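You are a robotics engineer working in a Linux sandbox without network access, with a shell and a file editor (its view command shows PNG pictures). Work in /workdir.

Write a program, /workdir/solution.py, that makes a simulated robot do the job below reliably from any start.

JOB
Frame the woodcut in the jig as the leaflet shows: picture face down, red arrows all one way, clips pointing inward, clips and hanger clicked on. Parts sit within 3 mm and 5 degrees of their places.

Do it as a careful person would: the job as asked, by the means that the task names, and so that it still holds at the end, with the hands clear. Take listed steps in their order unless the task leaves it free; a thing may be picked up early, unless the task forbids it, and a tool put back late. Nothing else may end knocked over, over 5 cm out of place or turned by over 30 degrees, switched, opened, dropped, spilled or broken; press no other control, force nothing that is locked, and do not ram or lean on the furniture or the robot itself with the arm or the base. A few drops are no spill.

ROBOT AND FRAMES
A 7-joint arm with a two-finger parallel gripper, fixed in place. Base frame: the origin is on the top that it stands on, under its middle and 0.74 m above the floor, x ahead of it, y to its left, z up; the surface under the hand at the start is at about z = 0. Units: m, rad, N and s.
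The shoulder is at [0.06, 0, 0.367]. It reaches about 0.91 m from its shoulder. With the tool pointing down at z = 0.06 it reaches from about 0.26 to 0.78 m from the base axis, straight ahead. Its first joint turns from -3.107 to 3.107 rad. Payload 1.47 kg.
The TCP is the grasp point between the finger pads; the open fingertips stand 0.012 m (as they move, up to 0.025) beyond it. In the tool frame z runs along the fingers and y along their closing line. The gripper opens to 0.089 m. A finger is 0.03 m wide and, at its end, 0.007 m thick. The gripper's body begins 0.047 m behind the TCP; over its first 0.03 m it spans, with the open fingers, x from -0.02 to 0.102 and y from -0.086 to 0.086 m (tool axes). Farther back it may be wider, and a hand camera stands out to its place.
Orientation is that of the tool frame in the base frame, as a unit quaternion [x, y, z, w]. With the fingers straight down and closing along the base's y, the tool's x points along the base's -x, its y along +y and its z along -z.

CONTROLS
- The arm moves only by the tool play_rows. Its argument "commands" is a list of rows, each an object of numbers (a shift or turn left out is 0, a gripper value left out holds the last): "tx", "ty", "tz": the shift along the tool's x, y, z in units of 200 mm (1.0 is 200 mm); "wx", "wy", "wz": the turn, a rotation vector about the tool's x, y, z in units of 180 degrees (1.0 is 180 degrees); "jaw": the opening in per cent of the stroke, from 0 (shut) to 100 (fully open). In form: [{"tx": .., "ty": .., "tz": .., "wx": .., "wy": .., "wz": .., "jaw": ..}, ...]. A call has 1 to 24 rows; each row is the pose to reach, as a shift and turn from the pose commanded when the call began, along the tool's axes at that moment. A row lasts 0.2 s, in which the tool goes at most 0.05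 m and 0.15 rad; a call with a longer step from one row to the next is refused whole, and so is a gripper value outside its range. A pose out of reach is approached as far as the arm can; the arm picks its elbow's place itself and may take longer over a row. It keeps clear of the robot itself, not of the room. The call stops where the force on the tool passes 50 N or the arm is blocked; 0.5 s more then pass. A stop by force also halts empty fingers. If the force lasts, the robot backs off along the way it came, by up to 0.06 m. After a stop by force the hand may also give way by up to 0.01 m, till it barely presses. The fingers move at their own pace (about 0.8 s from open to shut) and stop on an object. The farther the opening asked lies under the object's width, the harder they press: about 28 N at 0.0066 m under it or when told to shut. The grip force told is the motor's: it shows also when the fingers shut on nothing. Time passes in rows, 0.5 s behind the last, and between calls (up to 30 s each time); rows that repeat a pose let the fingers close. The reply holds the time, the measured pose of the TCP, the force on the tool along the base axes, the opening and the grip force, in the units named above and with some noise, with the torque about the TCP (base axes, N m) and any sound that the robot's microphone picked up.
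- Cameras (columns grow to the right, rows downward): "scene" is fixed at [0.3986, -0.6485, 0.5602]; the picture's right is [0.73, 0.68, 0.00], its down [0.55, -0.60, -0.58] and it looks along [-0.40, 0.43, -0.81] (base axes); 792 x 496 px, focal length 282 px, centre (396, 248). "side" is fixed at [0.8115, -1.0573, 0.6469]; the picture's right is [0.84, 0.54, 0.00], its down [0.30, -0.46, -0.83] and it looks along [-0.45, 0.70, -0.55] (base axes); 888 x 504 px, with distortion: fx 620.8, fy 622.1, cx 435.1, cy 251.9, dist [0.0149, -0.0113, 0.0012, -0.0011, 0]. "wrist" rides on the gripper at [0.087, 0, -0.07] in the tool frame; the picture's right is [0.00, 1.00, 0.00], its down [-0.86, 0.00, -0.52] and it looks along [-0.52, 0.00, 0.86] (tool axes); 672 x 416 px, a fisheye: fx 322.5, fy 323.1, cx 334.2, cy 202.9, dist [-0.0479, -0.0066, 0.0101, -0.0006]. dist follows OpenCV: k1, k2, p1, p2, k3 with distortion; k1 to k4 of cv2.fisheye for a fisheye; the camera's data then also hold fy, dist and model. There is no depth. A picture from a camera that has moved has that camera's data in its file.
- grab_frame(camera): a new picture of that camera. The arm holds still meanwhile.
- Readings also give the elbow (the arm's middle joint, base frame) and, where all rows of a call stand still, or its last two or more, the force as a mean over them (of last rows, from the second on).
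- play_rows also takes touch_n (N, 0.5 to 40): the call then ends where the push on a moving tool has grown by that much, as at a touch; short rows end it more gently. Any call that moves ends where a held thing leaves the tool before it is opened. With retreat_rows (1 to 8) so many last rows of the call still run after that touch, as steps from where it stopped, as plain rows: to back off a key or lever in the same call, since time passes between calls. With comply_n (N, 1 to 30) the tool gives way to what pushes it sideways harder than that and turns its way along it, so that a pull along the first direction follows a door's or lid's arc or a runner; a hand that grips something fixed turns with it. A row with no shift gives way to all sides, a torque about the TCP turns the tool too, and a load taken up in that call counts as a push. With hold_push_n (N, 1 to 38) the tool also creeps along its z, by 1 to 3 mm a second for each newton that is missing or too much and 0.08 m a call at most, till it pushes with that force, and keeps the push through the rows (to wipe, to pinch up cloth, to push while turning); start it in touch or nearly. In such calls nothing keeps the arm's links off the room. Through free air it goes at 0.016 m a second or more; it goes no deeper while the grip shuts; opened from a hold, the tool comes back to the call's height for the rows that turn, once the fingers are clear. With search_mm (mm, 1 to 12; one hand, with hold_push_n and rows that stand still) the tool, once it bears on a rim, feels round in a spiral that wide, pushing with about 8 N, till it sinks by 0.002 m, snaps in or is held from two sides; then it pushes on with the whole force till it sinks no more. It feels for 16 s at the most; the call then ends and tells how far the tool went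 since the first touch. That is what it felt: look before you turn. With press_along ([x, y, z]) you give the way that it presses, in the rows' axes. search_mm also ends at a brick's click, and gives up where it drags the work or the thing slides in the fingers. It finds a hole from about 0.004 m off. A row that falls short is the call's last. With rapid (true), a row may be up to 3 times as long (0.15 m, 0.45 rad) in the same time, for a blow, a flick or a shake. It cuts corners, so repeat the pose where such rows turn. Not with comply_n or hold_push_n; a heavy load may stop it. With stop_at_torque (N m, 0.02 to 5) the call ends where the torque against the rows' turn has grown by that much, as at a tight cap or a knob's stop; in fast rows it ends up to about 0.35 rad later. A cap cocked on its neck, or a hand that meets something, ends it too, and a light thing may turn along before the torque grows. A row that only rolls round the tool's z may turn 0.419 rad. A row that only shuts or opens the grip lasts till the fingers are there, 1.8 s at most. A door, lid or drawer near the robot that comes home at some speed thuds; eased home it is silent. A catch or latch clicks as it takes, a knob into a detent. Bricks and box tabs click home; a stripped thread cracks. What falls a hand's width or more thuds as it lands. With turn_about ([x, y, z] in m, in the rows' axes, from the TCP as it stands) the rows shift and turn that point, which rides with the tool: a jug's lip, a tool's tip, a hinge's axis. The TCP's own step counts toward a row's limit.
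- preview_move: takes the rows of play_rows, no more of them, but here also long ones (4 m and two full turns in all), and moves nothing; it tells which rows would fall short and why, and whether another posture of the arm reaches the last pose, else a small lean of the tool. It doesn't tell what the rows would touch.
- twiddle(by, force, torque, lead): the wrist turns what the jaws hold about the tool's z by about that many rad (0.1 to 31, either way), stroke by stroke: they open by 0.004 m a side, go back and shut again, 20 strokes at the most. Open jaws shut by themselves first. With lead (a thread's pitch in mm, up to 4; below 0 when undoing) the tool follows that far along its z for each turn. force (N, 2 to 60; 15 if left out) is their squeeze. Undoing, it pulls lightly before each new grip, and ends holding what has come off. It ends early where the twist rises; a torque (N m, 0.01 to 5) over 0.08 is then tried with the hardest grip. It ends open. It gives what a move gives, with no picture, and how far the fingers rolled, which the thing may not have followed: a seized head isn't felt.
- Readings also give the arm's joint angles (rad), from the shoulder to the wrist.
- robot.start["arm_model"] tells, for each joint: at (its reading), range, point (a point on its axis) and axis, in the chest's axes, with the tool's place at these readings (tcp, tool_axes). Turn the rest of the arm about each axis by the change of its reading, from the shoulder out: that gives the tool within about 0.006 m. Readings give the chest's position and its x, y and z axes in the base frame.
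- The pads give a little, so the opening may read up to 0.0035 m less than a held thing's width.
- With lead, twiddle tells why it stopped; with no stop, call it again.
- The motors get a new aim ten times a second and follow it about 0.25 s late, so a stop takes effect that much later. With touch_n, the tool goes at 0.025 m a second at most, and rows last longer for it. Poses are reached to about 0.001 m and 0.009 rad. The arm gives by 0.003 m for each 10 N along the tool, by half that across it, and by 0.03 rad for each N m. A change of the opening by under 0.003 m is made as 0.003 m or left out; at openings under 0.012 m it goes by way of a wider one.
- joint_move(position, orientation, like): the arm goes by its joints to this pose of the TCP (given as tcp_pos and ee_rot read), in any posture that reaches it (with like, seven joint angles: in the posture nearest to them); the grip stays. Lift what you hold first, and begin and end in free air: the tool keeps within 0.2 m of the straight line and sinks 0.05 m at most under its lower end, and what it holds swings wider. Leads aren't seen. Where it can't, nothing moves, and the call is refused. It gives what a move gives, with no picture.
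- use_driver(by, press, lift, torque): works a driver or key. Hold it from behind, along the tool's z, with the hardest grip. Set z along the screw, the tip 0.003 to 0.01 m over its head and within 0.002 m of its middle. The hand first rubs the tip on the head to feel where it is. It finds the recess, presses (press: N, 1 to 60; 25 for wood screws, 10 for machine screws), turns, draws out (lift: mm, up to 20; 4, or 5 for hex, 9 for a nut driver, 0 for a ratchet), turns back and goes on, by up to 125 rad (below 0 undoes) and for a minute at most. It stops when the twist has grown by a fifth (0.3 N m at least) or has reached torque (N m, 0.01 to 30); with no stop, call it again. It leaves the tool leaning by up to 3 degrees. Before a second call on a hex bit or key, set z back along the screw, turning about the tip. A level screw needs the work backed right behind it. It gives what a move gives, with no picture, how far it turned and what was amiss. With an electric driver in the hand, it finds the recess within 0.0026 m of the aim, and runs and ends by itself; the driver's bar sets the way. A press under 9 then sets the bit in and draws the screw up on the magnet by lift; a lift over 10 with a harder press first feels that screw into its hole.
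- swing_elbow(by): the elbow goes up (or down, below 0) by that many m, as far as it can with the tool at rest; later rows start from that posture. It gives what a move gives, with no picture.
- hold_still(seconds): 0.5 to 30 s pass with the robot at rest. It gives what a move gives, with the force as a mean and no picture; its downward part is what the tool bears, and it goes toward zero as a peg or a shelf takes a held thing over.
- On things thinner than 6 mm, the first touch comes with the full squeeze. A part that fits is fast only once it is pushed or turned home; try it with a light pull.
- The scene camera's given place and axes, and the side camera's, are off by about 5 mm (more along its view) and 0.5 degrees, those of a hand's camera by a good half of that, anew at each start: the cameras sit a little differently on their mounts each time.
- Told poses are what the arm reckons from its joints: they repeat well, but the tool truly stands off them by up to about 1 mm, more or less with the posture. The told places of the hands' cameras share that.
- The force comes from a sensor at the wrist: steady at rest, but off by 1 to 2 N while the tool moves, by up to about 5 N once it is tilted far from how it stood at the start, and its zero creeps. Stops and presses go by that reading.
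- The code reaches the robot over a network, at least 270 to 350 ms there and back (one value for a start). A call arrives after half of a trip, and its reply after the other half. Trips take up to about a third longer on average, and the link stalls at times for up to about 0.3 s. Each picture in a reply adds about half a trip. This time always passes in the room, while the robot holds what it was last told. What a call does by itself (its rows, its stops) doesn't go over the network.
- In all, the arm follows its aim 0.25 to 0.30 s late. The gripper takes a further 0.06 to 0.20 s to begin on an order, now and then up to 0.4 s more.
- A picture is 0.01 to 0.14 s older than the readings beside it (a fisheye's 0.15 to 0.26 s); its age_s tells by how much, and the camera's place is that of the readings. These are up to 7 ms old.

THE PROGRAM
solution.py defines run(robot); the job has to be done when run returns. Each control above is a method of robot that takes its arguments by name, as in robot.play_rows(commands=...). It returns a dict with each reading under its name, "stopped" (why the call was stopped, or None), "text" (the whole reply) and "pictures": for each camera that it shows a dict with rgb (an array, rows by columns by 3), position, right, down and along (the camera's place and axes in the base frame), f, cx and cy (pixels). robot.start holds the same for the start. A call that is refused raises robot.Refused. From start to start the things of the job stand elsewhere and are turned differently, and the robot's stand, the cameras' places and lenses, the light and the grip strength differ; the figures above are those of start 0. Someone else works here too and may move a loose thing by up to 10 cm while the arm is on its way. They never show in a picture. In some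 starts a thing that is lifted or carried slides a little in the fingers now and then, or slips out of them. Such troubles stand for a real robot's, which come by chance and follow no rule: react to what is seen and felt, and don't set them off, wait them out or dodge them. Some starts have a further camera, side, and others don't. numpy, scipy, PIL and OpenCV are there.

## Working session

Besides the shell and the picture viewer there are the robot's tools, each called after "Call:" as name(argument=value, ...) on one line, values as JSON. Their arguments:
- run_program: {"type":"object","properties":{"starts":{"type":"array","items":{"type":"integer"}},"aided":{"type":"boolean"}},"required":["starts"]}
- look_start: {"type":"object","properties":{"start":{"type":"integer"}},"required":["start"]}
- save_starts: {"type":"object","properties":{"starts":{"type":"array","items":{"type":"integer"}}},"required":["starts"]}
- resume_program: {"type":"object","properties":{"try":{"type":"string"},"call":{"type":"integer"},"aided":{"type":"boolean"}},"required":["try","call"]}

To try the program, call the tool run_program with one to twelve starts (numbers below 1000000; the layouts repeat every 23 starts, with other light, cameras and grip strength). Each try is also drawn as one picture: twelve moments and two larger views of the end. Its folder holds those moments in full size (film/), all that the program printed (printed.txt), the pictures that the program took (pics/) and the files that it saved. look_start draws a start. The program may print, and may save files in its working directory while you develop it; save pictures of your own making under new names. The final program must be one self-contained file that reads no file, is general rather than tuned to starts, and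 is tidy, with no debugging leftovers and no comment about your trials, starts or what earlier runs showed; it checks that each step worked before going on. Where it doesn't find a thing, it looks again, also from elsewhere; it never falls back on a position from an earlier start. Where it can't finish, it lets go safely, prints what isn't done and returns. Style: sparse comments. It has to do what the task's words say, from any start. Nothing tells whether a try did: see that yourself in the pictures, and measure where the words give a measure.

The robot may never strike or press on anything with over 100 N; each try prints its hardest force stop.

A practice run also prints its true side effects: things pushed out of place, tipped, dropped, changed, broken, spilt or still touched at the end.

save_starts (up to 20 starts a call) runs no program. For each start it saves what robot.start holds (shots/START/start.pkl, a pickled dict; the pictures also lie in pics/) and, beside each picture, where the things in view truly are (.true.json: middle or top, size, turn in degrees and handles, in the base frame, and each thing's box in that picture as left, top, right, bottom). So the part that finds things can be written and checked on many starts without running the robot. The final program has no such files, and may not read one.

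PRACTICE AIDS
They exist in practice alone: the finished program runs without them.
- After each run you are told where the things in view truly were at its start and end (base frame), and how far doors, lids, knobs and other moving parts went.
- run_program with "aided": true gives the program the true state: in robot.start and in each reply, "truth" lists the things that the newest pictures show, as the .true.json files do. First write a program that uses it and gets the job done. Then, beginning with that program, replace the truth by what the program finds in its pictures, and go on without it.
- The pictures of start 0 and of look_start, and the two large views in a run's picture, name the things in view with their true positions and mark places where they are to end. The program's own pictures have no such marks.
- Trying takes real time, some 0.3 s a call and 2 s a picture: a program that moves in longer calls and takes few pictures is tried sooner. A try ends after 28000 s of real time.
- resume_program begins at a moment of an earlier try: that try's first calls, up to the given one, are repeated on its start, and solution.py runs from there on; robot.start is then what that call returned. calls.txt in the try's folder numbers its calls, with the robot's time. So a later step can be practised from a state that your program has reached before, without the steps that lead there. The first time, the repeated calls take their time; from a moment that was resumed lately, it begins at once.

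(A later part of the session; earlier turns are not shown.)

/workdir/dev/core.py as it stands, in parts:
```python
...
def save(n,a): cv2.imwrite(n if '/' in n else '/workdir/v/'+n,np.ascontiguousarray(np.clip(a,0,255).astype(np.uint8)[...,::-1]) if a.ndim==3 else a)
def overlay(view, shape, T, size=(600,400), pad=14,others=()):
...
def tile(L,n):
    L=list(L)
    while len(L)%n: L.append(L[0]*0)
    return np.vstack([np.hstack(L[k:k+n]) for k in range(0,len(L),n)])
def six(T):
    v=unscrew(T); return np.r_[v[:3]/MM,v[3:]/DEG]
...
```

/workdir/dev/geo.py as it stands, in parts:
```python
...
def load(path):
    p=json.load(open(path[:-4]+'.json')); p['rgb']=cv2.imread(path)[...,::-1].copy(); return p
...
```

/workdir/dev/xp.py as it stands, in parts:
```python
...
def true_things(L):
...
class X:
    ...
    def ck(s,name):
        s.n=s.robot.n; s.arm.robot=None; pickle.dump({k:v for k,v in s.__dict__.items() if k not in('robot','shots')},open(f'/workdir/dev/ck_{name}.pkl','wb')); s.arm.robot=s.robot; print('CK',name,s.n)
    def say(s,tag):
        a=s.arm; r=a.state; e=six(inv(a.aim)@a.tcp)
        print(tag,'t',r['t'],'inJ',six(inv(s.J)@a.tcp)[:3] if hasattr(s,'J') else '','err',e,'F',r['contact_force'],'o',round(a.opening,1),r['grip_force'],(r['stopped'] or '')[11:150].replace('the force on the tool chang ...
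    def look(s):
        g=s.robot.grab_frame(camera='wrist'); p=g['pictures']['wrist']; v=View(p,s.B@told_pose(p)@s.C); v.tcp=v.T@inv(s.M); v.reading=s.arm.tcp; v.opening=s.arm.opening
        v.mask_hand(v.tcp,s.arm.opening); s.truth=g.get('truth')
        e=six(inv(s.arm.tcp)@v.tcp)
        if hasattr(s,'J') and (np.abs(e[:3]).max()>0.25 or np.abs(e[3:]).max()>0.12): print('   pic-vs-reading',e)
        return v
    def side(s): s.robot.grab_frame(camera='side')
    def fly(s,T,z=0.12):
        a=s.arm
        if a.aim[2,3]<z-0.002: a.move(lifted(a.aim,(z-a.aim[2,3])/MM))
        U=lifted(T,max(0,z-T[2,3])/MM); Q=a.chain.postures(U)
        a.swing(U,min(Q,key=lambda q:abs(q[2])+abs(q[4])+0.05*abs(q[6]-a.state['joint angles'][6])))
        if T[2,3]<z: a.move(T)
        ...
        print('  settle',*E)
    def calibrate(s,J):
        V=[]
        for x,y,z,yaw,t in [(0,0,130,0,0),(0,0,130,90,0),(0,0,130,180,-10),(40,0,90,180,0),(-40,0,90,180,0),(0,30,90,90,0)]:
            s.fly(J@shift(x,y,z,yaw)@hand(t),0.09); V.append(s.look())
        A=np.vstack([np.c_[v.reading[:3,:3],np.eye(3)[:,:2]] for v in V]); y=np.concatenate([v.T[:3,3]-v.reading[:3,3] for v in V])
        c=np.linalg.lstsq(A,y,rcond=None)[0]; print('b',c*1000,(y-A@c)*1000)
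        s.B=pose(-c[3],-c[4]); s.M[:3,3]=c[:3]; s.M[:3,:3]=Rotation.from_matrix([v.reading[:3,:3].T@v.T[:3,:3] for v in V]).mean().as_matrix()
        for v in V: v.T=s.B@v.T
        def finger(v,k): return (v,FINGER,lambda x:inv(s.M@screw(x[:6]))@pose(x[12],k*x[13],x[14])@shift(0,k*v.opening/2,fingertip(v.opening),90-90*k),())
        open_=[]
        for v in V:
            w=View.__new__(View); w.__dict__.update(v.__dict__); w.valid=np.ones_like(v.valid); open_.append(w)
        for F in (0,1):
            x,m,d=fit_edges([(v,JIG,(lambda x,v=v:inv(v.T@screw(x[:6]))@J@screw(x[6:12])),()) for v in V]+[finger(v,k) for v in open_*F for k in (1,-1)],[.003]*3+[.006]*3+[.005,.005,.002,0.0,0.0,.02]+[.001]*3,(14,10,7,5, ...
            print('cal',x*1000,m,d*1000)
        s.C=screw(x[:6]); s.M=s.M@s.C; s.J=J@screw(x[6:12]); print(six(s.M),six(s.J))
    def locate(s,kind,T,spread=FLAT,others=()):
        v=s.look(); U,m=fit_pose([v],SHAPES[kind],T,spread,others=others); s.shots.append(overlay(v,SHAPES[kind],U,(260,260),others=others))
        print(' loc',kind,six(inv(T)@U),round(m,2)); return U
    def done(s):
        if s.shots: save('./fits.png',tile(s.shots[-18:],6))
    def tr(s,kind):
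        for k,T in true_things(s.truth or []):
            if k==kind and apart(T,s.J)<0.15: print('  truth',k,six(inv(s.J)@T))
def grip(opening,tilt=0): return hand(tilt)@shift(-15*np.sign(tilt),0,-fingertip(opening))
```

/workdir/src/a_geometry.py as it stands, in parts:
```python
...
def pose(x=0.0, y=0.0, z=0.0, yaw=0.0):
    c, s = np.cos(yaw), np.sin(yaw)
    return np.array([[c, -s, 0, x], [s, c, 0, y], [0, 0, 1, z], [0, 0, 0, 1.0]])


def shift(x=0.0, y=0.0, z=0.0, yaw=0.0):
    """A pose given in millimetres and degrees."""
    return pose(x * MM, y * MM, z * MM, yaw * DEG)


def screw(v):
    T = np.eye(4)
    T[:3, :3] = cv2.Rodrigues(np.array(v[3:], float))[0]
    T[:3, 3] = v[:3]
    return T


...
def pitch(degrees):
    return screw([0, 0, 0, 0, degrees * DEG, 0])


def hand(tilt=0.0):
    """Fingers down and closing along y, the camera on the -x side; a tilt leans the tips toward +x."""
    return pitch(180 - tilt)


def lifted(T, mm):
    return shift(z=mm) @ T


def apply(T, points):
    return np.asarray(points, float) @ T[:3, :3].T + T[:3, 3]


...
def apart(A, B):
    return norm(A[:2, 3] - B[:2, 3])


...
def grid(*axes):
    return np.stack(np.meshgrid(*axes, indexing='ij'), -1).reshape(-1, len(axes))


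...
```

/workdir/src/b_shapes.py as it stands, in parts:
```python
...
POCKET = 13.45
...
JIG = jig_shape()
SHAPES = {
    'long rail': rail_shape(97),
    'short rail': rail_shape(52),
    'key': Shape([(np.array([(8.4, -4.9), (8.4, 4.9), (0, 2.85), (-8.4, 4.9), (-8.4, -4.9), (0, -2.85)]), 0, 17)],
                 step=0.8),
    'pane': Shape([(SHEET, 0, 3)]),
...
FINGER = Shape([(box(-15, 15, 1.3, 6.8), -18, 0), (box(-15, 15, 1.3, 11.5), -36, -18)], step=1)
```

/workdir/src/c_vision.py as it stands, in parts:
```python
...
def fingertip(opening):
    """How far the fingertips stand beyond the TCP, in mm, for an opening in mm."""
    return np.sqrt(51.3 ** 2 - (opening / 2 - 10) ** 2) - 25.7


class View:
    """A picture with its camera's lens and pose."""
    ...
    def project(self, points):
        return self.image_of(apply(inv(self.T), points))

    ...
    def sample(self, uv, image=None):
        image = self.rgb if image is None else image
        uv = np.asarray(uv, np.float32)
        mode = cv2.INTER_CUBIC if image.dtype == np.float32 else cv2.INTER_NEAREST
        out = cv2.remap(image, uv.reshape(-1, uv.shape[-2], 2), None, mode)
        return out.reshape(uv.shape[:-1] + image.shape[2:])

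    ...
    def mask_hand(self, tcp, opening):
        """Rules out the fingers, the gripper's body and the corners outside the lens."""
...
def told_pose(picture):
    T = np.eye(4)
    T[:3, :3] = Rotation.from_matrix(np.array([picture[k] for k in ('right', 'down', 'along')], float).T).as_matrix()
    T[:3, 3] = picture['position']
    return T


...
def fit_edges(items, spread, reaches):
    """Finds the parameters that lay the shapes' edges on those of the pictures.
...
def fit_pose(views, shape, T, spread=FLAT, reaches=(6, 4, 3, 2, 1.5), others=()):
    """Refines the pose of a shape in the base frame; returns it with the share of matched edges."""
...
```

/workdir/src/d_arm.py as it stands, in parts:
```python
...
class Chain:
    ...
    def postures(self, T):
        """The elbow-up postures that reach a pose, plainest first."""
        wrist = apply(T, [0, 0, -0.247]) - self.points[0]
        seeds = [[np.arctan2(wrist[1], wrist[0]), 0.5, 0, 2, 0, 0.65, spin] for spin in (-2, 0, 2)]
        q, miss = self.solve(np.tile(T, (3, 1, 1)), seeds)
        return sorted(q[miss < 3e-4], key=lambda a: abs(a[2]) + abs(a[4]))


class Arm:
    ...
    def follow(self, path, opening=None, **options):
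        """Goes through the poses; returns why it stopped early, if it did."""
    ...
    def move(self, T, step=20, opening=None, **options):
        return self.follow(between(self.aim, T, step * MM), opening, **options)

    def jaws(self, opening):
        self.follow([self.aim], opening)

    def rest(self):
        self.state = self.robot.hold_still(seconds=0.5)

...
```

View /workdir/v/a.png

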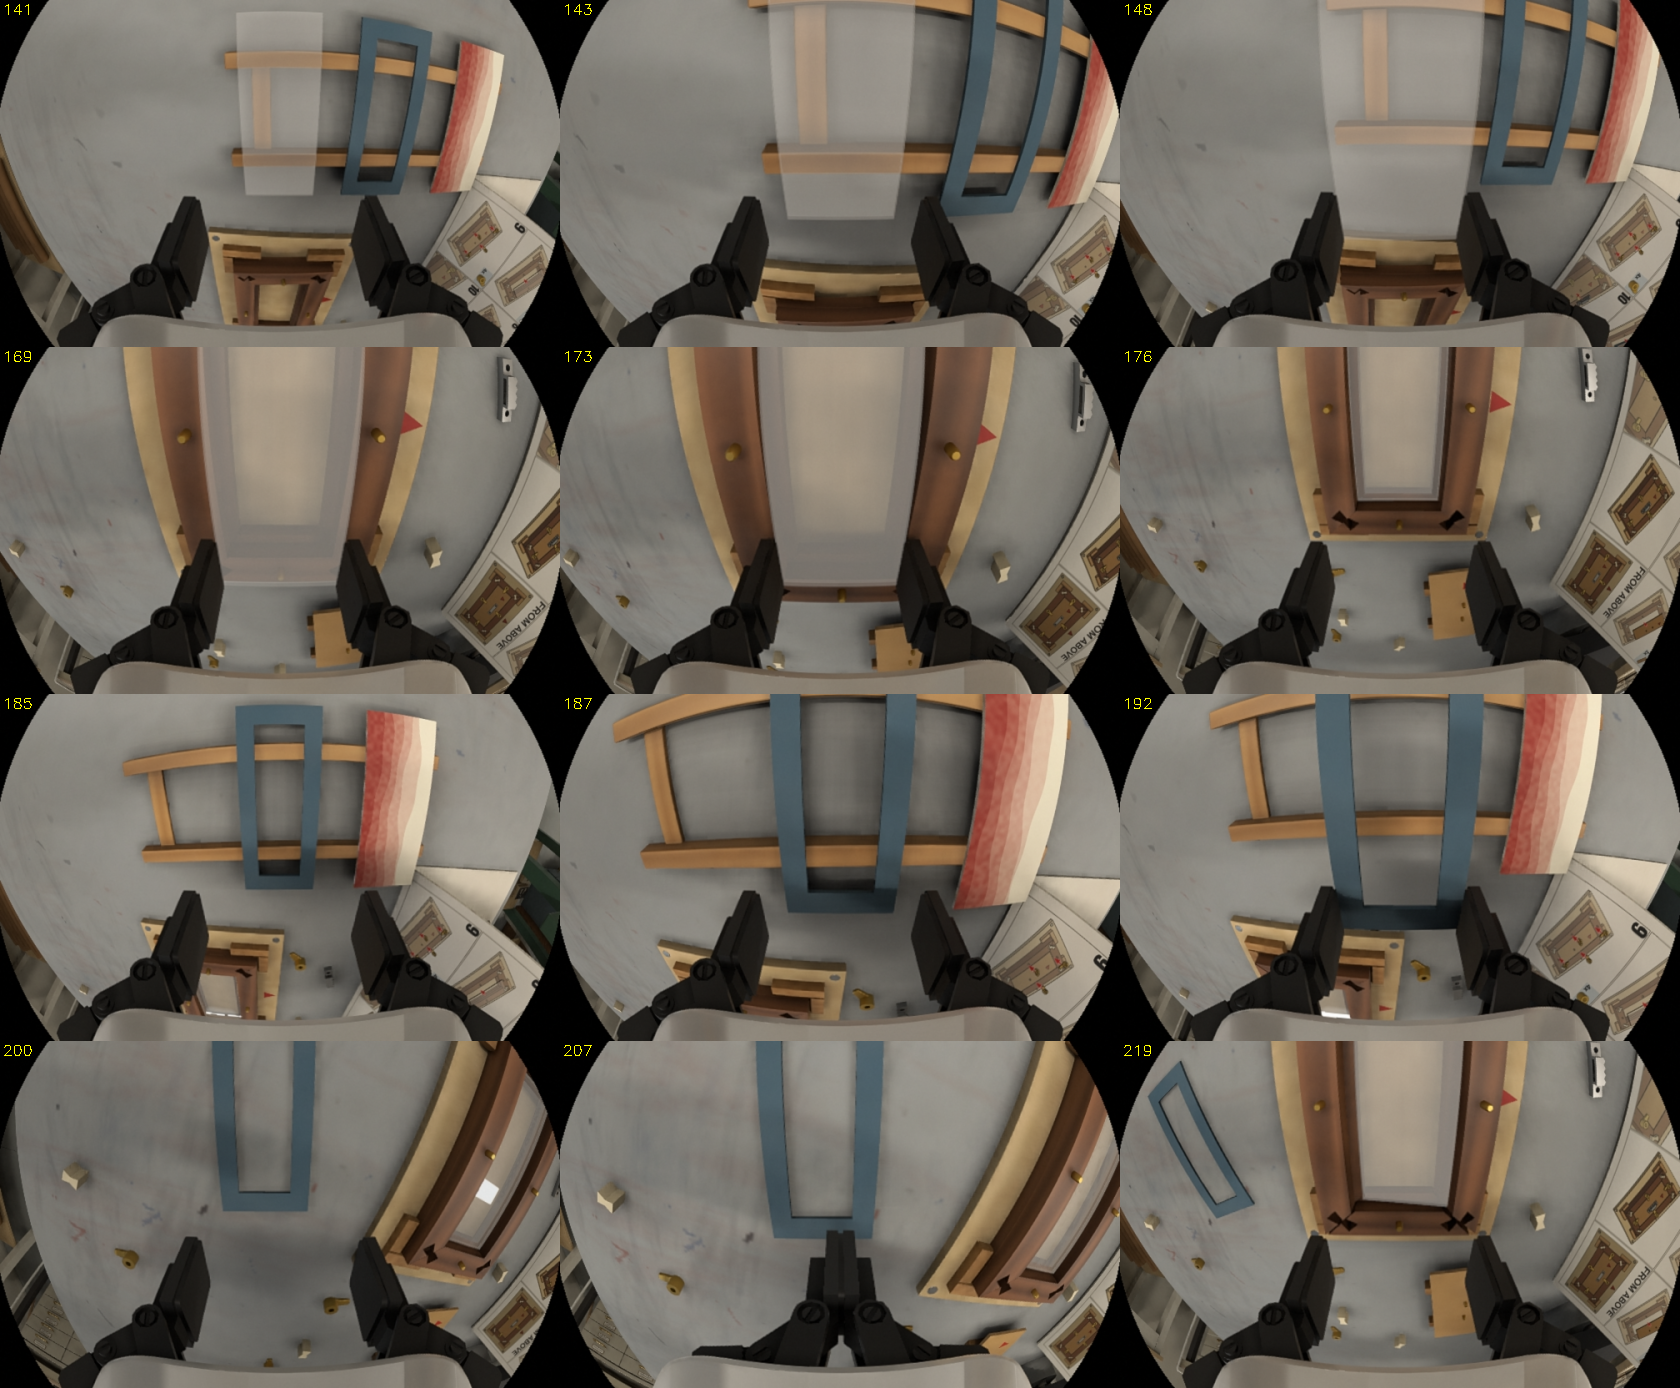

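```bash
cd /workdir/dev; cat > t1.py <<'E'
from core import *
import glob,geo
F=sorted(glob.glob('../runs/007_start0/pics/*wrist.png'))
P=[geo.load(f) for f in F]
M0=shift(86.79,-.09,-70.04)@screw([0,0,0,*(np.array([-24.38,-24.42,87.6])*DEG)]); C=screw(np.array([-1.2,3.6,-2.2,-5.5,5,-4])/1000)
V=[View(p,shift(1.05,-1.03)@told_pose(p)@C) for p in P]
M=M0@C
o=[]
for v,op in ((V[4],88.7),(V[12],58)):
  for k in (1,-1):
    o.append(overlay(v,FINGER,v.T@inv(M)@shift(0,k*op/2,fingertip(op),90-90*k),(420,560),25)*1.8)
v=V[16]; T=pose(.233,-.641,.012,93*DEG); T,m=fit_pose([v],SHAPES['mount'],T,(.003,.003,.001,0,0,.05)); print(six(T),m)
g=grid(np.arange(-100,100,.25),np.arange(-140,140,.25),[0]).reshape(800,1120,3)
a=v.sample(v.project(apply(T,g*MM)))
for x in range(-70,80,10): cv2.line(a,(0,(x+100)*4),(60,(x+100)*4),(255,255,0)); cv2.putText(a,str(x),(62,(x+100)*4+4),0,.4,(255,255,0))
for y in range(-130,140,10): cv2.line(a,((y+140)*4,0),((y+140)*4,30),(255,255,0)); cv2.putText(a,str(y),((y+140)*4-12,45),0,.35,(255,255,0))
b=np.zeros((800,1680,3)); b[:,:1120]=a
save('a.png',np.vstack([tile(o,4),b]))
E
python3 t1.py
```

```text
[ 233.38 -641.66   11.23    0.      0.     93.24] 0.8540611051369056
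```

View /workdir/v/a.png

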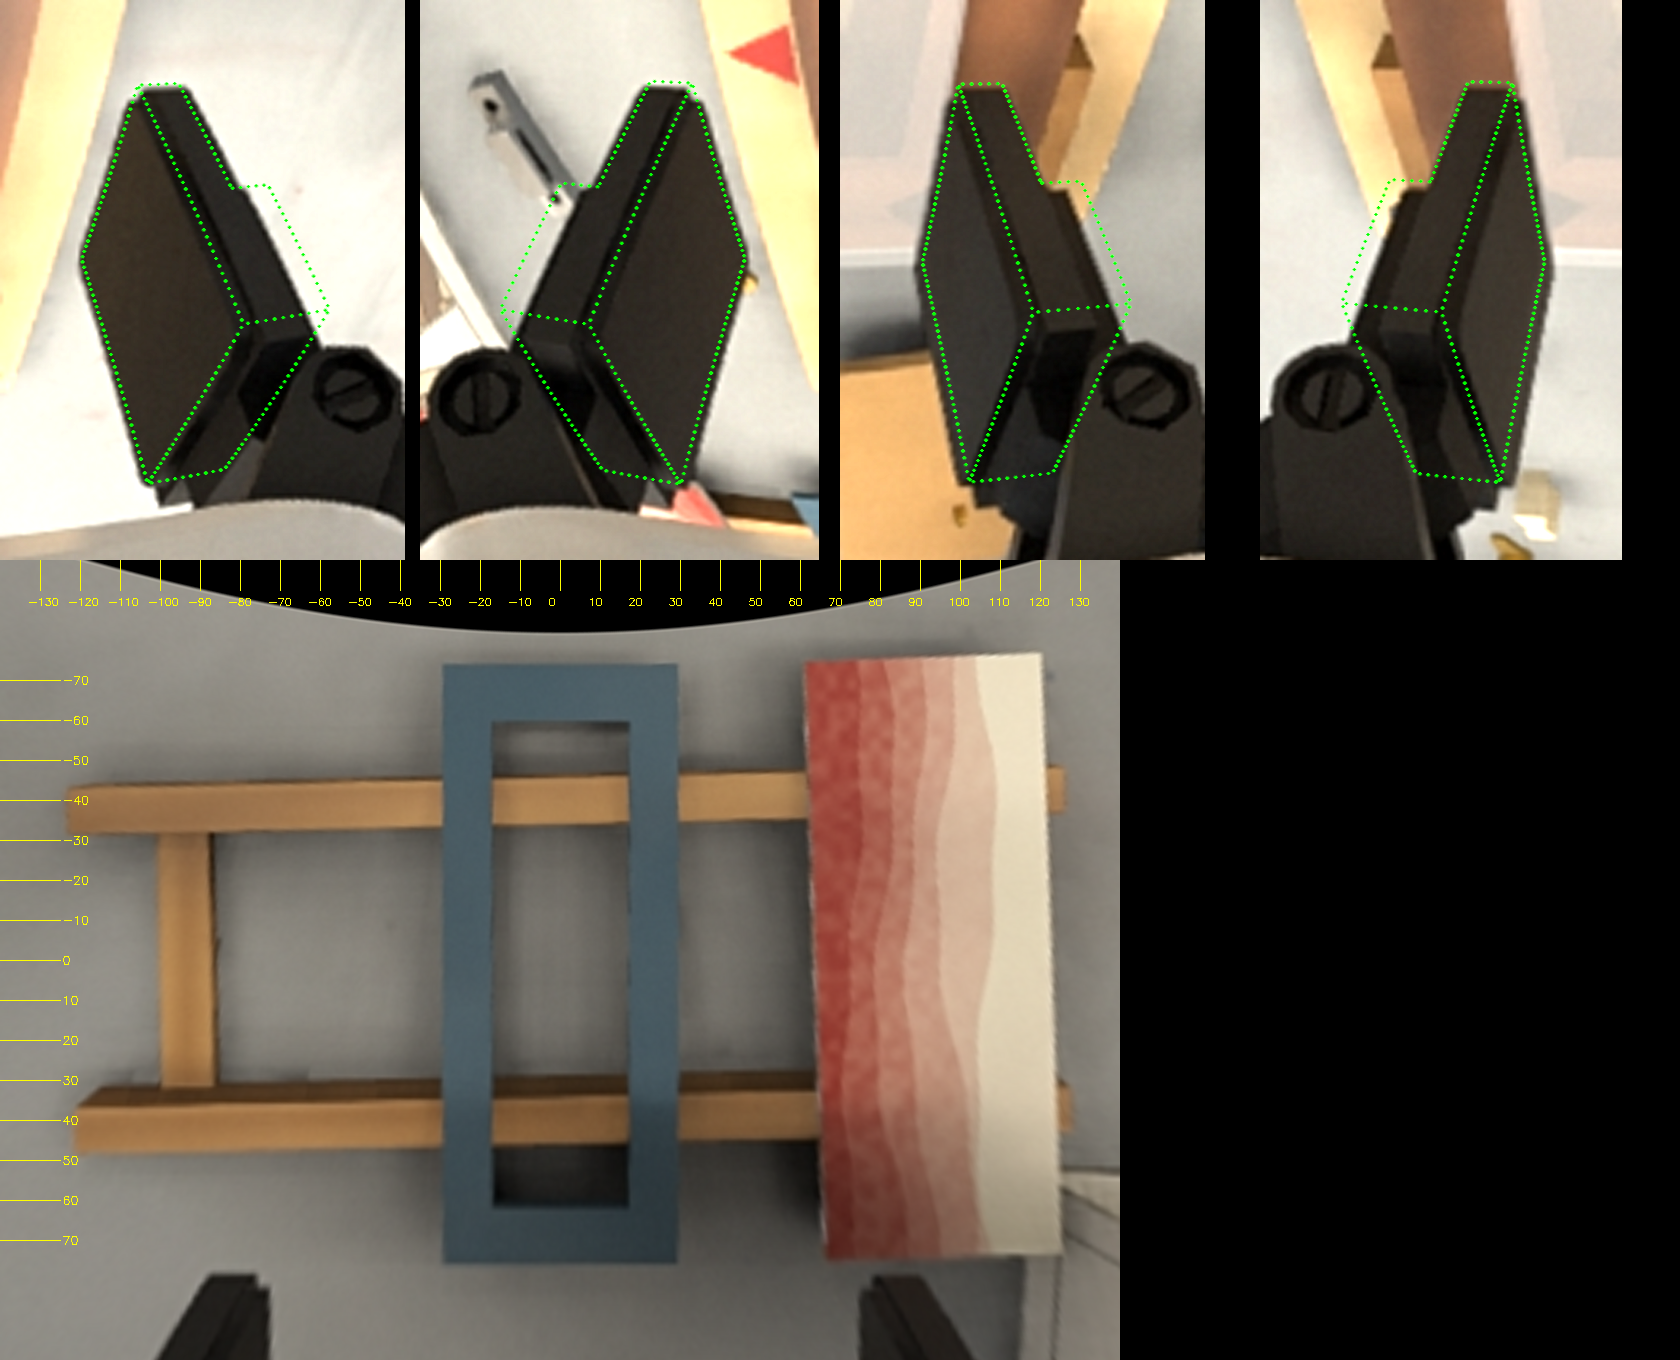

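```bash
cd /workdir; sed -i 's/^FINGER = .*/FINGER = Shape([(box(-15, 15, 0.4, 6.8), -17, -0.3)], step=0.7)/' src/b_shapes.py
python3 - <<'E'
p='/workdir/dev/xp.py'; s=open(p).read()
a=s.index("    def calibrate(s,J):"); b=s.index("    def locate")
s=s[:a]+'''    def calibrate(s,J):
        V=[]; a=s.arm
        for x,y,z,yaw,t in [(20,0,130,0,0),(0,20,130,90,0),(-20,0,130,180,0),(0,0,70,180,0)]:
            s.fly(J@shift(x,y,z,yaw)@hand(t),0.07); R=[a.tcp]
            for k in range(3): a.rest(); R.append(a.tcp)
            print('drift',*[six(inv(R[-1])@r)[:3] for r in R[:-1]])
            V.append(s.look())
        A=np.vstack([np.c_[v.reading[:3,:3],np.eye(3)[:,:2]] for v in V]); y=np.concatenate([v.T[:3,3]-v.reading[:3,3] for v in V])
        c=np.linalg.lstsq(A,y,rcond=None)[0]; print('b',c*1000,(y-A@c)*1000)
        s.B=pose(-c[3],-c[4]); s.M[:3,3]=c[:3]; s.M[:3,:3]=Rotation.from_matrix([v.reading[:3,:3].T@v.T[:3,:3] for v in V]).mean().as_matrix()
        M0=s.M
        for v in V: v.tcp=s.B@v.T@inv(M0)
        def fit(M,J,free,reaches):
            x,m,d=fit_edges([(v,JIG,(lambda x,v=v:inv(v.tcp@screw(x[:6])@M)@J@screw(x[6:])),()) for v in V],np.array([.003]*3+[.006]*3+[.005,.005,.002,0.0,0.0,.02])*free,reaches)
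            print('cal',x*1000,m); return screw(x[:6])@M,J@screw(x[6:])
        M,J=fit(M0,J,[1,1,1,1,1,0,1,1,0,0,0,1],(14,10,7,5,3,2))
        o=a.opening
        a.jaws(0); a.move(J@shift(0,0,8,180)@grip(0)); a.move(lifted(a.aim,-15),2,touch_n=3); J[2,3]=a.tcp[2,3]-fingertip(0)*MM; a.move(lifted(a.aim,60))
        M,J=fit(M,J,[1,1,1,1,1,0,1,1,0,0,0,1],(3,2))
        for v in V: v.valid[:]=1
        x,m,d=fit_edges([(v,FINGER,(lambda x,k=k:inv(M)@pose(x[0],x[1]+k*x[2],x[3],x[4])@shift(0,k*o/2,fingertip(o),90-90*k)),()) for v in V for k in (1,-1)],[.001]*4+[.01],(4,3,2,1.5))
        print('fingers',x*1000,m,d*1000)
        M=pose(yaw=-x[4])@M; J=J@pose(yaw=x[4])
        for v in V: v.T=v.tcp@M; v.mask_hand(v.tcp,o)
        s.M,s.J=fit(M,J,[1,1,1,1,1,0,1,1,0,0,0,1],(4,3,2,1.5)); s.C=inv(M0)@s.M; print(six(s.M),six(s.J))
'''+s[b:]
s=s.replace("if hasattr(s,'J') and (np.abs(e[:3]).max()>0.25 or np.abs(e[3:]).max()>0.12)","if hasattr(s,'J') and (np.abs(e[:3]).max()>0.7 or np.abs(e[3:]).max()>0.2)")
s=s.replace("        v=s.look(); U,m=fit_pose","        s.arm.rest(); v=s.look(); U,m=fit_pose")
s=s.replace("""        for k,T in true_things(s.truth or []):
            if k==kind and apart(T,s.J)<0.15: print('  truth',k,six(inv(s.J)@T))""","""        for t in s.truth or []:
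            for k,T in true_things([t]):
                if k==kind and apart(T,s.J)<0.15: print('  truth',k,six(inv(s.J)@T)[[0,1,5]],t['foot_top_z'],t['centre'][2],t['tilt'])""")
s+='''
INHAND=(2*MM,1*MM,2*MM,1*DEG,3*DEG,1*DEG)
def rail(s,kind,T,slot,turn):
    a=s.arm; G=shift(0,0,12,turn)@grip(22)
    a.jaws(48); s.fly(lifted(T@G,70),0.1); T=s.locate(kind,T)
    a.move(T@G,4,touch_n=5); a.jaws(0)
    a.move(lifted(a.aim,50))
    T=s.locate(kind,a.tcp@inv(G),INHAND); H=inv(a.tcp)@T
    P=lambda y,z:s.J@slot@shift(0,y,z)@inv(H)
    y=-3 if kind=='short rail' else 0
    s.fly(P(y,40),0.11); a.move(P(y,26)); a.move(P(y,11),4,touch_n=6); a.move(P(-.4,11)); 
    a.move(P(-.4,-3),2,touch_n=6); s.say('placed')
    a.jaws(30); a.move(lifted(a.aim,60)); s.placed.append((SHAPES[kind],s.locate(kind,s.J@slot,(2*MM,2*MM,1*MM,0,0,2*DEG),[(JIG,s.J)]+s.placed)))
def key(s,T,slot):
    a=s.arm; G=shift(0,0,11)@grip(10); kind='key'
    a.jaws(30); s.fly(lifted(T@G,40),0.1); T=s.locate(kind,T)
    a.move(T@G,4,touch_n=5); a.jaws(0)
    a.move(lifted(a.aim,50))
    T=s.locate(kind,a.tcp@inv(G),INHAND); H=inv(a.tcp)@T
    P=lambda z:s.J@slot@shift(0,0,z)@inv(H)
    s.fly(P(40),0.11); a.move(P(25)); a.move(P(10),2,touch_n=3); s.say('touch')
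    if (inv(s.J)@a.tcp@H)[2,3]>14*MM:
        a.follow([a.aim]*3,hold_push_n=10,search_mm=3); s.say('search')
    a.jaws(18); a.move(lifted(a.aim,25)); a.jaws(0)
    a.move(s.J@slot@shift(0,0,18)@grip(0),2,touch_n=35); s.say('push'); a.move(lifted(a.aim,50))
'''
open(p,'w').write(s)
E
cat > solution.py <<'E'
import sys; sys.path.insert(0,'/workdir/dev')
from xp import *
def sheet(s,kind,T,table):
    a=s.arm
    G=shift(63,0,-3)@grip(58)
    a.jaws(72); s.fly(lifted(T@shift(20)@grip(58),90),0.1); T=s.locate(kind,T,(3*MM,3*MM,1*MM,0,0,5*DEG))
    a.move(lifted(T@G,20)); a.move(T@G,3,touch_n=4); s.say('down'); a.jaws(0); s.say('shut')
    a.move(lifted(a.aim,50)); T=s.locate(kind,a.tcp@inv(G),INHAND)
    P=pose(.47,-.35,0,np.pi/2+.3)
    if table:
        s.fly(lifted(P@G,12),0.1); a.move(lifted(a.aim,-20),2,touch_n=3); s.say('tips on table'); a.jaws(70); a.move(lifted(a.aim,60)); T=s.locate(kind,P,(3*MM,3*MM,.1*MM,0,0,5*DEG))
        G=shift(61,0,0)@grip(58)
        a.jaws(64); a.move(lifted(T@G,8)); a.move(lifted(T@G,-5),2,touch_n=3); s.say('table'); a.jaws(0); s.say('shut')
        print(a.move(lifted(a.aim,30))); s.say('up'); T=s.locate(kind,a.tcp@inv(G),INHAND)
    H=inv(a.tcp)@T
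    if a.opening<50: return
    Q=lambda z,t:s.J@shift(-74,0,z)@pitch(-t)@shift(74)@inv(H)
    t=7 if kind=='pane' else 5
    s.fly(Q(35,t),0.11); a.move(Q(24,t)); s.say('hover'); s.locate(kind,a.tcp@H,INHAND)
    a.move(Q(0,t),2,touch_n=3); s.say('in'); print('  sheet',six(inv(s.J)@a.tcp@H@shift(-74)))
    a.jaws(66); a.move(lifted(a.aim,60)); a.rest(); s.look(); s.tr(kind)
    a.jaws(0); a.move(s.J@shift(0,22,32)@grip(0)); a.move(lifted(a.aim,-25),2,touch_n=3); s.say('feel'); print('  top',six(inv(s.J)@a.tcp@shift(z=fingertip(a.opening)))[2]); a.move(lifted(a.aim,50))
def run(robot):
    s=X(robot); a=s.arm
    try:
        s.calibrate(pose(.302,-.381,.009,np.pi/2))
        L=sorted([T for k,T in s.things if k=='long rail'],key=lambda T:norm(T[:2,3])); S=[T for k,T in s.things if k=='short rail']
        rail(s,'long rail',L[0],shift(0,-41),180)
        T=L[1]; az=np.arctan2(T[1,3],T[0,3]-.06)
        G=lambda T:pose(*T[:3,3],az+np.pi)@shift(-1,0,22.5)@grip(4,-45)
        a.jaws(20); s.fly(lifted(G(T),50),0.13); T=s.locate('long rail',T); a.move(lifted(G(T),8)); a.move(G(T),2,touch_n=3); a.jaws(0)
        a.move(lifted(a.aim,30),4); s.say('lift'); s.side()
        D=shift(30,200); a.move(D@a.aim,10); s.side(); a.move(lifted(a.aim,-35),2,touch_n=3); s.say('set'); a.jaws(20); a.move(lifted(a.aim,50))
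        rail(s,'long rail',D@T,shift(0,41,0,180),180)
        rail(s,'short rail',S[0],shift(86,0,0,90),180)
        rail(s,'short rail',S[1],shift(-86,0,0,-90),180); s.tr('long rail'); s.tr('short rail'); s.ck('r4')
        K=[T for k,T in s.things if k=='key']
        for T,(i,j) in zip(K,[(1,-1),(-1,-1),(1,1),(-1,1)]):
            key(s,T,shift(i*(97-POCKET),j*(52-POCKET),0,-45*i*j+180))
        s.ck('keys')
        D=dict(s.things)
        sheet(s,'pane',D['pane'],0); s.ck('pane')
        sheet(s,'mount',D['mount'],1); s.ck('mount')
    finally: s.done()
E
```

```text
(no output)
```

Call:
run_program(starts=[0], aided=true)

```text
start 0: the program ran to its end; ended at 454 s after 268 calls; force stops 0; side effects: none; picture: runs/008_start0/film.png
truly, at the start (base frame, m): long frame rail middle [0.459, -0.29, 0.015], turned 107.0 degrees; long frame rail middle [0.468, -0.629, 0.015], turned -115.0 degrees; short frame rail middle [0.561, -0.071, 0.015], turned -64.0 degrees; short frame rail middle [0.395, 0.033, 0.015], turned 93.0 degrees; dovetail key middle [0.297, -0.044, 0.009], turned -119.0 degrees; dovetail key middle [0.179, -0.282, 0.009], turned 110.0 degrees; dovetail key middle [0.61, -0.269, 0.009], turned 162.0 degrees; dovetail key middle [0.369, -0.121, 0.009], turned 93.0 degrees; acrylic pane middle [0.345, -0.649, 0.014], turned 87.0 degrees; window mount middle [0.255, -0.645, 0.013], turned 87.0 degrees; woodcut card middle [0.165, -0.641, 0.013], turned 87.0 degrees; backing board middle [0.231, -0.147, 0.017], turned 98.0 degrees; frame clip middle [0.392, -0.057, 0.006], turned -169.0 degrees; frame clip middle [0.565, -0.196, 0.006], turned -88.0 degrees; frame clip middle [0.201, -0.456, 0.006], turned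 -141.0 degrees; frame clip middle [0.367, -0.202, 0.006], turned 107.0 degrees
truly, at the end (base frame, m): long frame rail middle [0.338, -0.38, 0.024], turned 90.0 degrees; long frame rail middle [0.262, -0.38, 0.024], turned -90.0 degrees; short frame rail middle [0.3, -0.297, 0.024], turned -180.0 degrees; short frame rail middle [0.301, -0.463, 0.024], turned 0.0 degrees; dovetail key middle [0.339, -0.297, 0.028], turned -45.0 degrees; dovetail key middle [0.339, -0.464, 0.028], turned -135.0 degrees; dovetail key middle [0.261, -0.297, 0.028], turned -135.0 degrees; dovetail key middle [0.262, -0.464, 0.028], turned -43.0 degrees; acrylic pane middle [0.3, -0.381, 0.02], turned 90.0 degrees; window mount middle [0.3, -0.381, 0.023], turned 90.0 degrees; woodcut card middle [0.165, -0.641, 0.013], turned 87.0 degrees; backing board middle [0.231, -0.147, 0.017], turned 98.0 degrees; frame clip middle [0.392, -0.057, 0.006], turned -169.0 degrees; frame clip middle [0.565, -0.196, 0.006], turned -88.0 degrees; frame clip middle [0.201, -0.456, 0.006], turned -141.0 degrees; frame clip middle [0.367, -0.202, 0.006], turned 107.0 degrees
8 -0.47 -8.8  -0.02  0.26  0.15] F [-2.8, 7.5, 19.6] o 0.0 22.3  
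CK keys 202
 loc pane [ 0.3  -0.3  -0.96  0.    0.    0.42] 0.92
down t 362.0 inJ [-205.31  -48.16   20.92] err [ 0.01 -0.05  0.09 -0.16  0.    0.17] F [-0.1, -0.3, -0.1] o 72.0 0.1  
shut t 364.0 inJ [-205.31  -48.16   21.42] err [ 0.01 -0.05 -0.41 -0.16  0.    0.17] F [0.1, -0.2, 0.3] o 58.0 27.6  
 loc pane [-0.13 -0.14  0.54  0.07  0.34 -0.07] 0.79
hover t 373.6 inJ [58.86 -0.21 59.52] err [ 0.33 -0.23  0.02 -0.17 -0.04 -0.21] F [0.1, -0.4, -0.2] o 58.0 28.0  
 loc pane [-0.69  0.1   0.19 -0.27 -0.29 -0.15] 0.97
in t 378.2 inJ [59.46 -0.21 45.62] err [-0.28 -0.23  0.   -0.17  0.13 -0.21] F [0.0, -0.1, 0.7] o 58.0 27.3 row 9: TOUCH 
  sheet [-73.8   -0.67  10.33   0.15  -6.87   0.22]
  truth pane [-0.54  0.15  0.03] [0.018, 0.021] 0.02 0
feel t 390.1 inJ [ 0.25 21.85 38.72] err [-0.25 -0.15  0.02  0.    0.16 -0.03] F [-0.1, -0.6, 0.5] o 0.0 17.3 row 11: TOUCH 
  top 14.10009849315618
CK pane 227
 loc mount [ 0.   -0.24 -0.3   0.    0.    0.41] 0.85
down t 403.0 inJ [-201.86   41.64   22.22] err [ 0.21 -0.32 -0.55 -0.09 -0.24 -0.08] F [0.0, -0.5, 0.3] o 71.6 0.0  
shut t 405.1 inJ [-202.36   41.44   22.22] err [ 0.7  -0.55 -0.55  0.08  0.08 -0.08] F [-0.3, -0.1, 1.4] o 58.0 27.7  
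 loc mount [-0.32 -0.41  0.68  0.28 -0.1  -0.04] 0.8
tips on table t 415.6 inJ [  90.55 -151.4    13.02] err [ 0.24 -0.15 -0.05  0.09 -0.07 -0.22] F [-0.3, -0.2, 0.4] o 58.0 27.6 row 7: TOUCH 
 loc mount [-0.03 -0.12  0.01  0.    0.    0.2 ] 0.79
table t 425.9 inJ [  88.55 -152.     11.62] err [ 0.3  -0.23 -0.02  0.16  0.02 -0.02] F [0.1, -0.5, 0.2] o 64.1 0.0 row 7: TOUCH 
shut t 427.7 inJ [  88.55 -152.     13.22] err [ 0.3  -0.23 -1.62  0.07  0.09 -0.02] F [0.8, -1.6, 2.3] o 58.0 28.1  
None
up t 429.0 inJ [  88.15 -151.7    41.62] err [ 0.59  0.18 -0.02  0.07  0.09 -0.02] F [0.0, -0.3, -0.3] o 58.0 28.2  
 loc mount [ 0.42  0.07  0.1  -0.01  0.04 -0.2 ] 0.95
hover t 436.6 inJ [57.76 -0.01 57.02] err [ 0.21 -0.12  0.29  0.14  0.19 -0.08] F [0.0, -0.3, 0.0] o 58.0 28.0  
 loc mount [-0.28  0.54  0.58  0.06 -0.01  0.11] 0.86
in t 441.2 inJ [57.36 -0.31 45.12] err [ 0.58 -0.42 -0.05  0.14  0.19 -0.08] F [-0.3, -0.4, 0.6] o 58.0 26.8 row 8: TOUCH 
  sheet [-74.69  -0.65  12.23  -0.15  -4.81   0.07]
  truth mount [-0.54  0.15  0.03] [0.021, 0.024] 0.023 0
feel t 452.6 inJ [-0.45 22.15 39.22] err [ 0.45  0.15 -0.   -0.08 -0.08 -0.19] F [0.0, -0.4, 0.3] o 0.0 22.0 row 11: TOUCH 
  top 14.600049246528828
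CK mount 268
```

```bash
cd /workdir; cut -c1-190 runs/008_start0/printed.txt | head -72
```

```text
drift [-0.   0.1  0.2] [0. 0. 0.] [0. 0. 0.]
drift [-0.2  0.1 -0. ] [0. 0. 0.] [0. 0. 0.]
drift [-0.2 -0.3 -0. ] [-0.1 -0.1 -0. ] [-0.1 -0.1 -0. ]
drift [ 0.1  0.  -0. ] [ 0. -0. -0.] [ 0. -0. -0.]
b [ 86.74   0.02 -70.08  -1.01   0.92] [ 0.08  0.12 -0.05  0.05 -0.2  -0.03 -0.11 -0.06  0.24 -0.01  0.14 -0.16]
cal [-2.33 -0.73 -4.81 -3.87 -5.44  0.    0.57  1.85  0.    0.    0.   -5.89] 0.8927626516390091
cal [ 0.   -0.    0.02 -0.02 -0.02  0.   -0.    0.    0.    0.    0.   -0.  ] 0.8919296177056526
fingers [ 2.53 -0.02 -1.12 -2.99  5.49] 0.40709943863952747 [0.09 0.01 0.05 0.11 0.62]
cal [-0.05 -0.05  0.02 -0.92  0.22  0.   -0.03 -0.01  0.    0.    0.   -0.16] 0.8892291682261023
[ 84.73  -1.57 -74.4  -24.92 -24.38  87.36] [ 300.15 -380.46    8.98    0.      0.     89.97]
 loc long rail [-0.13  0.27  0.    0.    0.    0.05] 0.87
 loc long rail [-0.66 -0.15 -0.42 -0.61 -0.   -0.03] 0.85
placed t 64.0 inJ [ -0.31 -41.55  38.02] err [-0.63 -0.21  0.01  0.04  0.   -0.17] F [-0.1, 0.2, 0.8] o 22.0 27.8 row 8: TOUCH 
 loc long rail [-0.1  -0.17 -0.14  0.    0.    0.05] 0.83
 loc long rail [ 0.67  0.68  0.    0.    0.   -0.13] 0.84
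lift t 86.1 inJ [-242.85 -162.48   71.92] err [ 0.08 -0.22 -0.12 -0.   -0.11 -0.14] F [-0.3, -0.4, -0.7] o 4.9 26.2  
set t 97.0 inJ [ -43.33 -192.07   41.92] err [ 0.15  0.31  0.17  0.14 -0.07 -0.08] F [0.0, 0.3, 0.3] o 4.9 25.8 row 18: TOUCH 
 loc long rail [-0.22  0.19  0.    0.    0.    0.2 ] 0.86
 loc long rail [ 0.31  0.06  0.84 -0.38 -0.32  0.01] 0.89
placed t 126.5 inJ [ 0.04 41.25 37.62] err [-0.16 -0.46  0.04 -0.14  0.24 -0.04] F [-0.2, 1.2, 1.2] o 22.0 27.6 row 7: TOUCH 
 loc long rail [-0.08 -0.34 -0.52  0.    0.    0.09] 0.9
 loc short rail [-0.56  0.37  0.    0.    0.    0.53] 0.86
 loc short rail [ 0.05 -0.2  -0.65 -0.64 -0.33  0.09] 0.81
placed t 160.3 inJ [86.76 -0.3  37.92] err [-0.51  0.23  0.04  0.05  0.1  -0.24] F [0.2, 0.3, 0.8] o 22.0 27.6 row 8: TOUCH 
 loc short rail [-0.23 -0.28 -0.95  0.    0.    0.13] 0.64
 loc short rail [0.09 0.15 0.   0.   0.   0.57] 0.75
 loc short rail [-0.81  0.17 -0.12 -0.19  0.04  0.19] 0.8
placed t 196.7 inJ [-86.44  -1.1   43.12] err [ 0.32 -0.37 -0.    0.27 -0.04  0.12] F [0.0, 0.6, -0.1] o 22.0 27.9 row 5: TOUCH 
 loc short rail [ 0.82 -0.03 -0.05  0.    0.    0.1 ] 0.73
  truth long rail [  0.48 -40.85   0.03] [0.009, 0.038] 0.024 0
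  truth long rail [   0.44   41.15 -179.97] [0.009, 0.038] 0.024 0
  truth short rail [86.46  0.2  90.03] [0.009, 0.038] 0.024 0
  truth short rail [-85.54   0.11 -89.97] [0.009, 0.038] 0.024 0
CK r4 121
 loc key [-0.07  0.31  0.    0.    0.    0.64] 0.68
 loc key [ 0.56  0.32 -1.66 -0.07 -0.37 -0.06] 0.69
touch t 229.2 inJ [ 84.08 -38.    47.92] err [ 0.43 -0.09 -0.1   0.03  0.14 -0.3 ] F [0.1, -0.2, 0.1] o 9.5 27.8  
push t 237.5 inJ [ 82.28 -39.3   51.32] err [-1.43 -0.36 -8.7  -0.06  0.15 -0.11] F [-3.2, 4.4, 20.3] o 0.0 22.1  
 loc key [ 0.73 -0.26  0.    0.    0.    0.27] 0.57
 loc key [-0.05 -0.01 -0.98  0.06 -0.21 -0.05] 0.52
touch t 265.9 inJ [-84.22 -38.59  47.42] err [ 0.13  0.27 -0.88 -0.06 -0.21  0.1 ] F [-0.1, -0.1, 1.9] o 9.5 28.1  
push t 273.9 inJ [-85.22 -39.19  51.62] err [-0.72  1.63 -9.   -0.11 -0.04  0.05] F [-4.0, 4.9, 15.4] o 0.0 22.0  
 loc key [ 0.72 -0.06  0.    0.    0.    0.6 ] 0.78
 loc key [-0.49 -0.   -0.31 -0.03 -0.48  0.01] 0.63
touch t 299.7 inJ [82.74 38.3  58.82] err [-0.13  0.72 -0.01 -0.18  0.13  0.04] F [0.1, -0.1, 0.4] o 9.5 27.7 row 4: TOUCH 
search t 304.6 inJ [84.34 39.9  47.22] err [-0.01  0.12 -0.33 -0.   -0.    0.  ] F [0.5, -0.6, 1.1] o 9.5 28.1 row 3: it sank and bears again, or is held from two sides; the commanded pose i
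push t 312.6 inJ [82.64 38.5  51.22] err [-0.61  0.68 -8.6  -0.26  0.02  0.15] F [-4.6, 5.9, 22.4] o 0.0 21.9  
 loc key [ 0.08  0.25  0.    0.    0.   -0.12] 0.62
 loc key [ 0.24 -0.   -0.2   0.06 -1.24 -0.08] 0.63
touch t 340.8 inJ [-84.16  38.01  47.62] err [-0.27 -0.08  0.02  0.02 -0.15 -0.29] F [0.0, 0.2, 0.4] o 9.5 27.3 row 8: TOUCH 
push t 348.8 inJ [-84.86  37.91  51.42] err [-1.38 -0.47 -8.8  -0.02  0.26  0.15] F [-2.8, 7.5, 19.6] o 0.0 22.3  
CK keys 202
 loc pane [ 0.3  -0.3  -0.96  0.    0.    0.42] 0.92
down t 362.0 inJ [-205.31  -48.16   20.92] err [ 0.01 -0.05  0.09 -0.16  0.    0.17] F [-0.1, -0.3, -0.1] o 72.0 0.1  
shut t 364.0 inJ [-205.31  -48.16   21.42] err [ 0.01 -0.05 -0.41 -0.16  0.    0.17] F [0.1, -0.2, 0.3] o 58.0 27.6  
 loc pane [-0.13 -0.14  0.54  0.07  0.34 -0.07] 0.79
hover t 373.6 inJ [58.86 -0.21 59.52] err [ 0.33 -0.23  0.02 -0.17 -0.04 -0.21] F [0.1, -0.4, -0.2] o 58.0 28.0  
 loc pane [-0.69  0.1   0.19 -0.27 -0.29 -0.15] 0.97
in t 378.2 inJ [59.46 -0.21 45.62] err [-0.28 -0.23  0.   -0.17  0.13 -0.21] F [0.0, -0.1, 0.7] o 58.0 27.3 row 9: TOUCH 
  sheet [-73.8   -0.67  10.33   0.15  -6.87   0.22]
  truth pane [-0.54  0.15  0.03] [0.018, 0.021] 0.02 0
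feel t 390.1 inJ [ 0.25 21.85 38.72] err [-0.25 -0.15  0.02  0.    0.16 -0.03] F [-0.1, -0.6, 0.5] o 0.0 17.3 row 11: TOUCH 
  top 14.10009849315618
CK pane 227
 loc mount [ 0.   -0.24 -0.3   0.    0.    0.41] 0.85
down t 403.0 inJ [-201.86   41.64   22.22] err [ 0.21 -0.32 -0.55 -0.09 -0.24 -0.08] F [0.0, -0.5, 0.3] o 71.6 0.0  
shut t 405.1 inJ [-202.36   41.44   22.22] err [ 0.7  -0.55 -0.55  0.08  0.08 -0.08] F [-0.3, -0.1, 1.4] o 58.0 27.7  
 loc mount [-0.32 -0.41  0.68  0.28 -0.1  -0.04] 0.8
tips on table t 415.6 inJ [  90.55 -151.4    13.02] err [ 0.24 -0.15 -0.05  0.09 -0.07 -0.22] F [-0.3, -0.2, 0.4] o 58.0 27.6 row 7: TOUCH 
 loc mount [-0.03 -0.12  0.01  0.    0.    0.2 ] 0.79
table t 425.9 inJ [  88.55 -152.     11.62] err [ 0.3  -0.23 -0.02  0.16  0.02 -0.02] F [0.1, -0.5, 0.2] o 64.1 0.0 row 7: TOUCH 
shut t 427.7 inJ [  88.55 -152.     13.22] err [ 0.3  -0.23 -1.62  0.07  0.09 -0.02] F [0.8, -1.6, 2.3] o 58.0 28.1  
```

```bash
cd /workdir; cat >> dev/xp.py <<'E'
def lay(s,kind,H,t,yaw=0):
    a=s.arm
    Q=lambda z,t:s.J@shift(yaw=yaw)@shift(-74,0,z)@pitch(-t)@shift(74)@inv(H)
    s.fly(Q(38,t),0.11); a.move(Q(25,t)); s.say('hover')
    a.move(Q(0,t),2,touch_n=3); s.say('in'); print('  sheet',six(inv(s.J@shift(yaw=yaw))@a.tcp@H@shift(-74)))
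    a.jaws(66); a.move(lifted(a.aim,60)); a.rest(); s.look(); s.tr(kind)
    a.jaws(0); a.move(s.J@shift(45,0,32,yaw)@grip(0)); a.move(lifted(a.aim,-25),2,touch_n=3); print('  top',six(inv(s.J)@a.tcp@shift(z=fingertip(a.opening)))[2]); a.move(lifted(a.aim,50))
E
cat > solution.py <<'E'
import sys; sys.path.insert(0,'/workdir/dev')
from xp import *
def run(robot):
    s=X(robot,'mount'); a=s.arm; D=dict(s.things)
    try:
        kind='card'; T=D[kind]; t1,t2=58,45
        a.jaws(72); s.fly(lifted(T@shift(20)@grip(58),90),0.1); T=s.locate(kind,T,(3*MM,3*MM,.3*MM,0,0,5*DEG))
        G=shift(62,0,-6)@grip(58,-t1); print(a.chain.postures(T@G))
        s.fly(lifted(T@G,100),0.12); a.move(lifted(T@G,20)); a.move(T@G,3,touch_n=4); s.say('down'); a.jaws(0); s.say('shut'); s.look(); s.side()
        c=apply(inv(G),[.062,0,.001]); print('pivot',c*1000); L=136
        a.move(lifted(a.aim,150)); s.say('up')
        S=pose(.50,-.27,0,60*DEG)
        def P(phi,drag,tilt,dz=0): return S@shift(-L*np.cos(phi*DEG)-drag,0,L*np.sin(phi*DEG)+dz)@hand(tilt)@pose(*-c)
        phi0=180-t1-t2
        print(a.chain.postures(P(phi0,0,t2,50)),a.chain.postures(P(2,40,0)))
        s.fly(P(phi0,0,t2,60),0.15); s.say('swung'); s.side(); s.look()
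        a.move(P(phi0,0,t2,5)); 
        U=np.linspace(0,1,41)[1:]
        path=[P(phi0+(3-phi0)*u,40*u**.6,t2*(1-u),5*max(0,1-u*8)) for u in U]
        for k in range(4):
            a.follow(path[10*k:10*k+10],touch_n=15); s.say(f'pivot{k}'); s.side()
        s.look(); a.move(lifted(a.aim,-12),2,touch_n=3); s.say('table'); a.jaws(70); a.move(lifted(a.aim,60)); s.side()
        T=S@shift(-40-74,0,0,180)
        s.fly(lifted(T@shift(20)@grip(58),90),0.1); T=s.locate(kind,T,(5*MM,5*MM,.1*MM,0,0,5*DEG)); s.ck('flipped')
        G=shift(61,0,0)@grip(58)
        a.jaws(66); a.move(lifted(T@G,8)); a.move(lifted(T@G,-5),2,touch_n=3); s.say('table'); a.jaws(0); s.say('shut')
        print(a.move(lifted(a.aim,30))); T=s.locate(kind,a.tcp@inv(G),INHAND); H=inv(a.tcp)@T
        if a.opening<50: return
        lay(s,kind,H,3.5,180); s.ck('card')
        kind='backing'; T=D[kind]; G=shift(-63,0,-2,180)@grip(58)
        a.jaws(72); s.fly(lifted(T@shift(-20,0,0,180)@grip(58),90),0.1); T=s.locate(kind,T,(3*MM,3*MM,1*MM,0,0,5*DEG))
        a.move(lifted(T@G,20)); a.move(T@G,3,touch_n=4); s.say('down'); a.jaws(0); a.move(lifted(a.aim,50)); T=s.locate(kind,a.tcp@inv(G),INHAND)
        lay(s,kind,inv(a.tcp)@T@shift(yaw=180),3,180); s.ck('backing')
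    finally: s.done()
E
```

```text
(no output)
```

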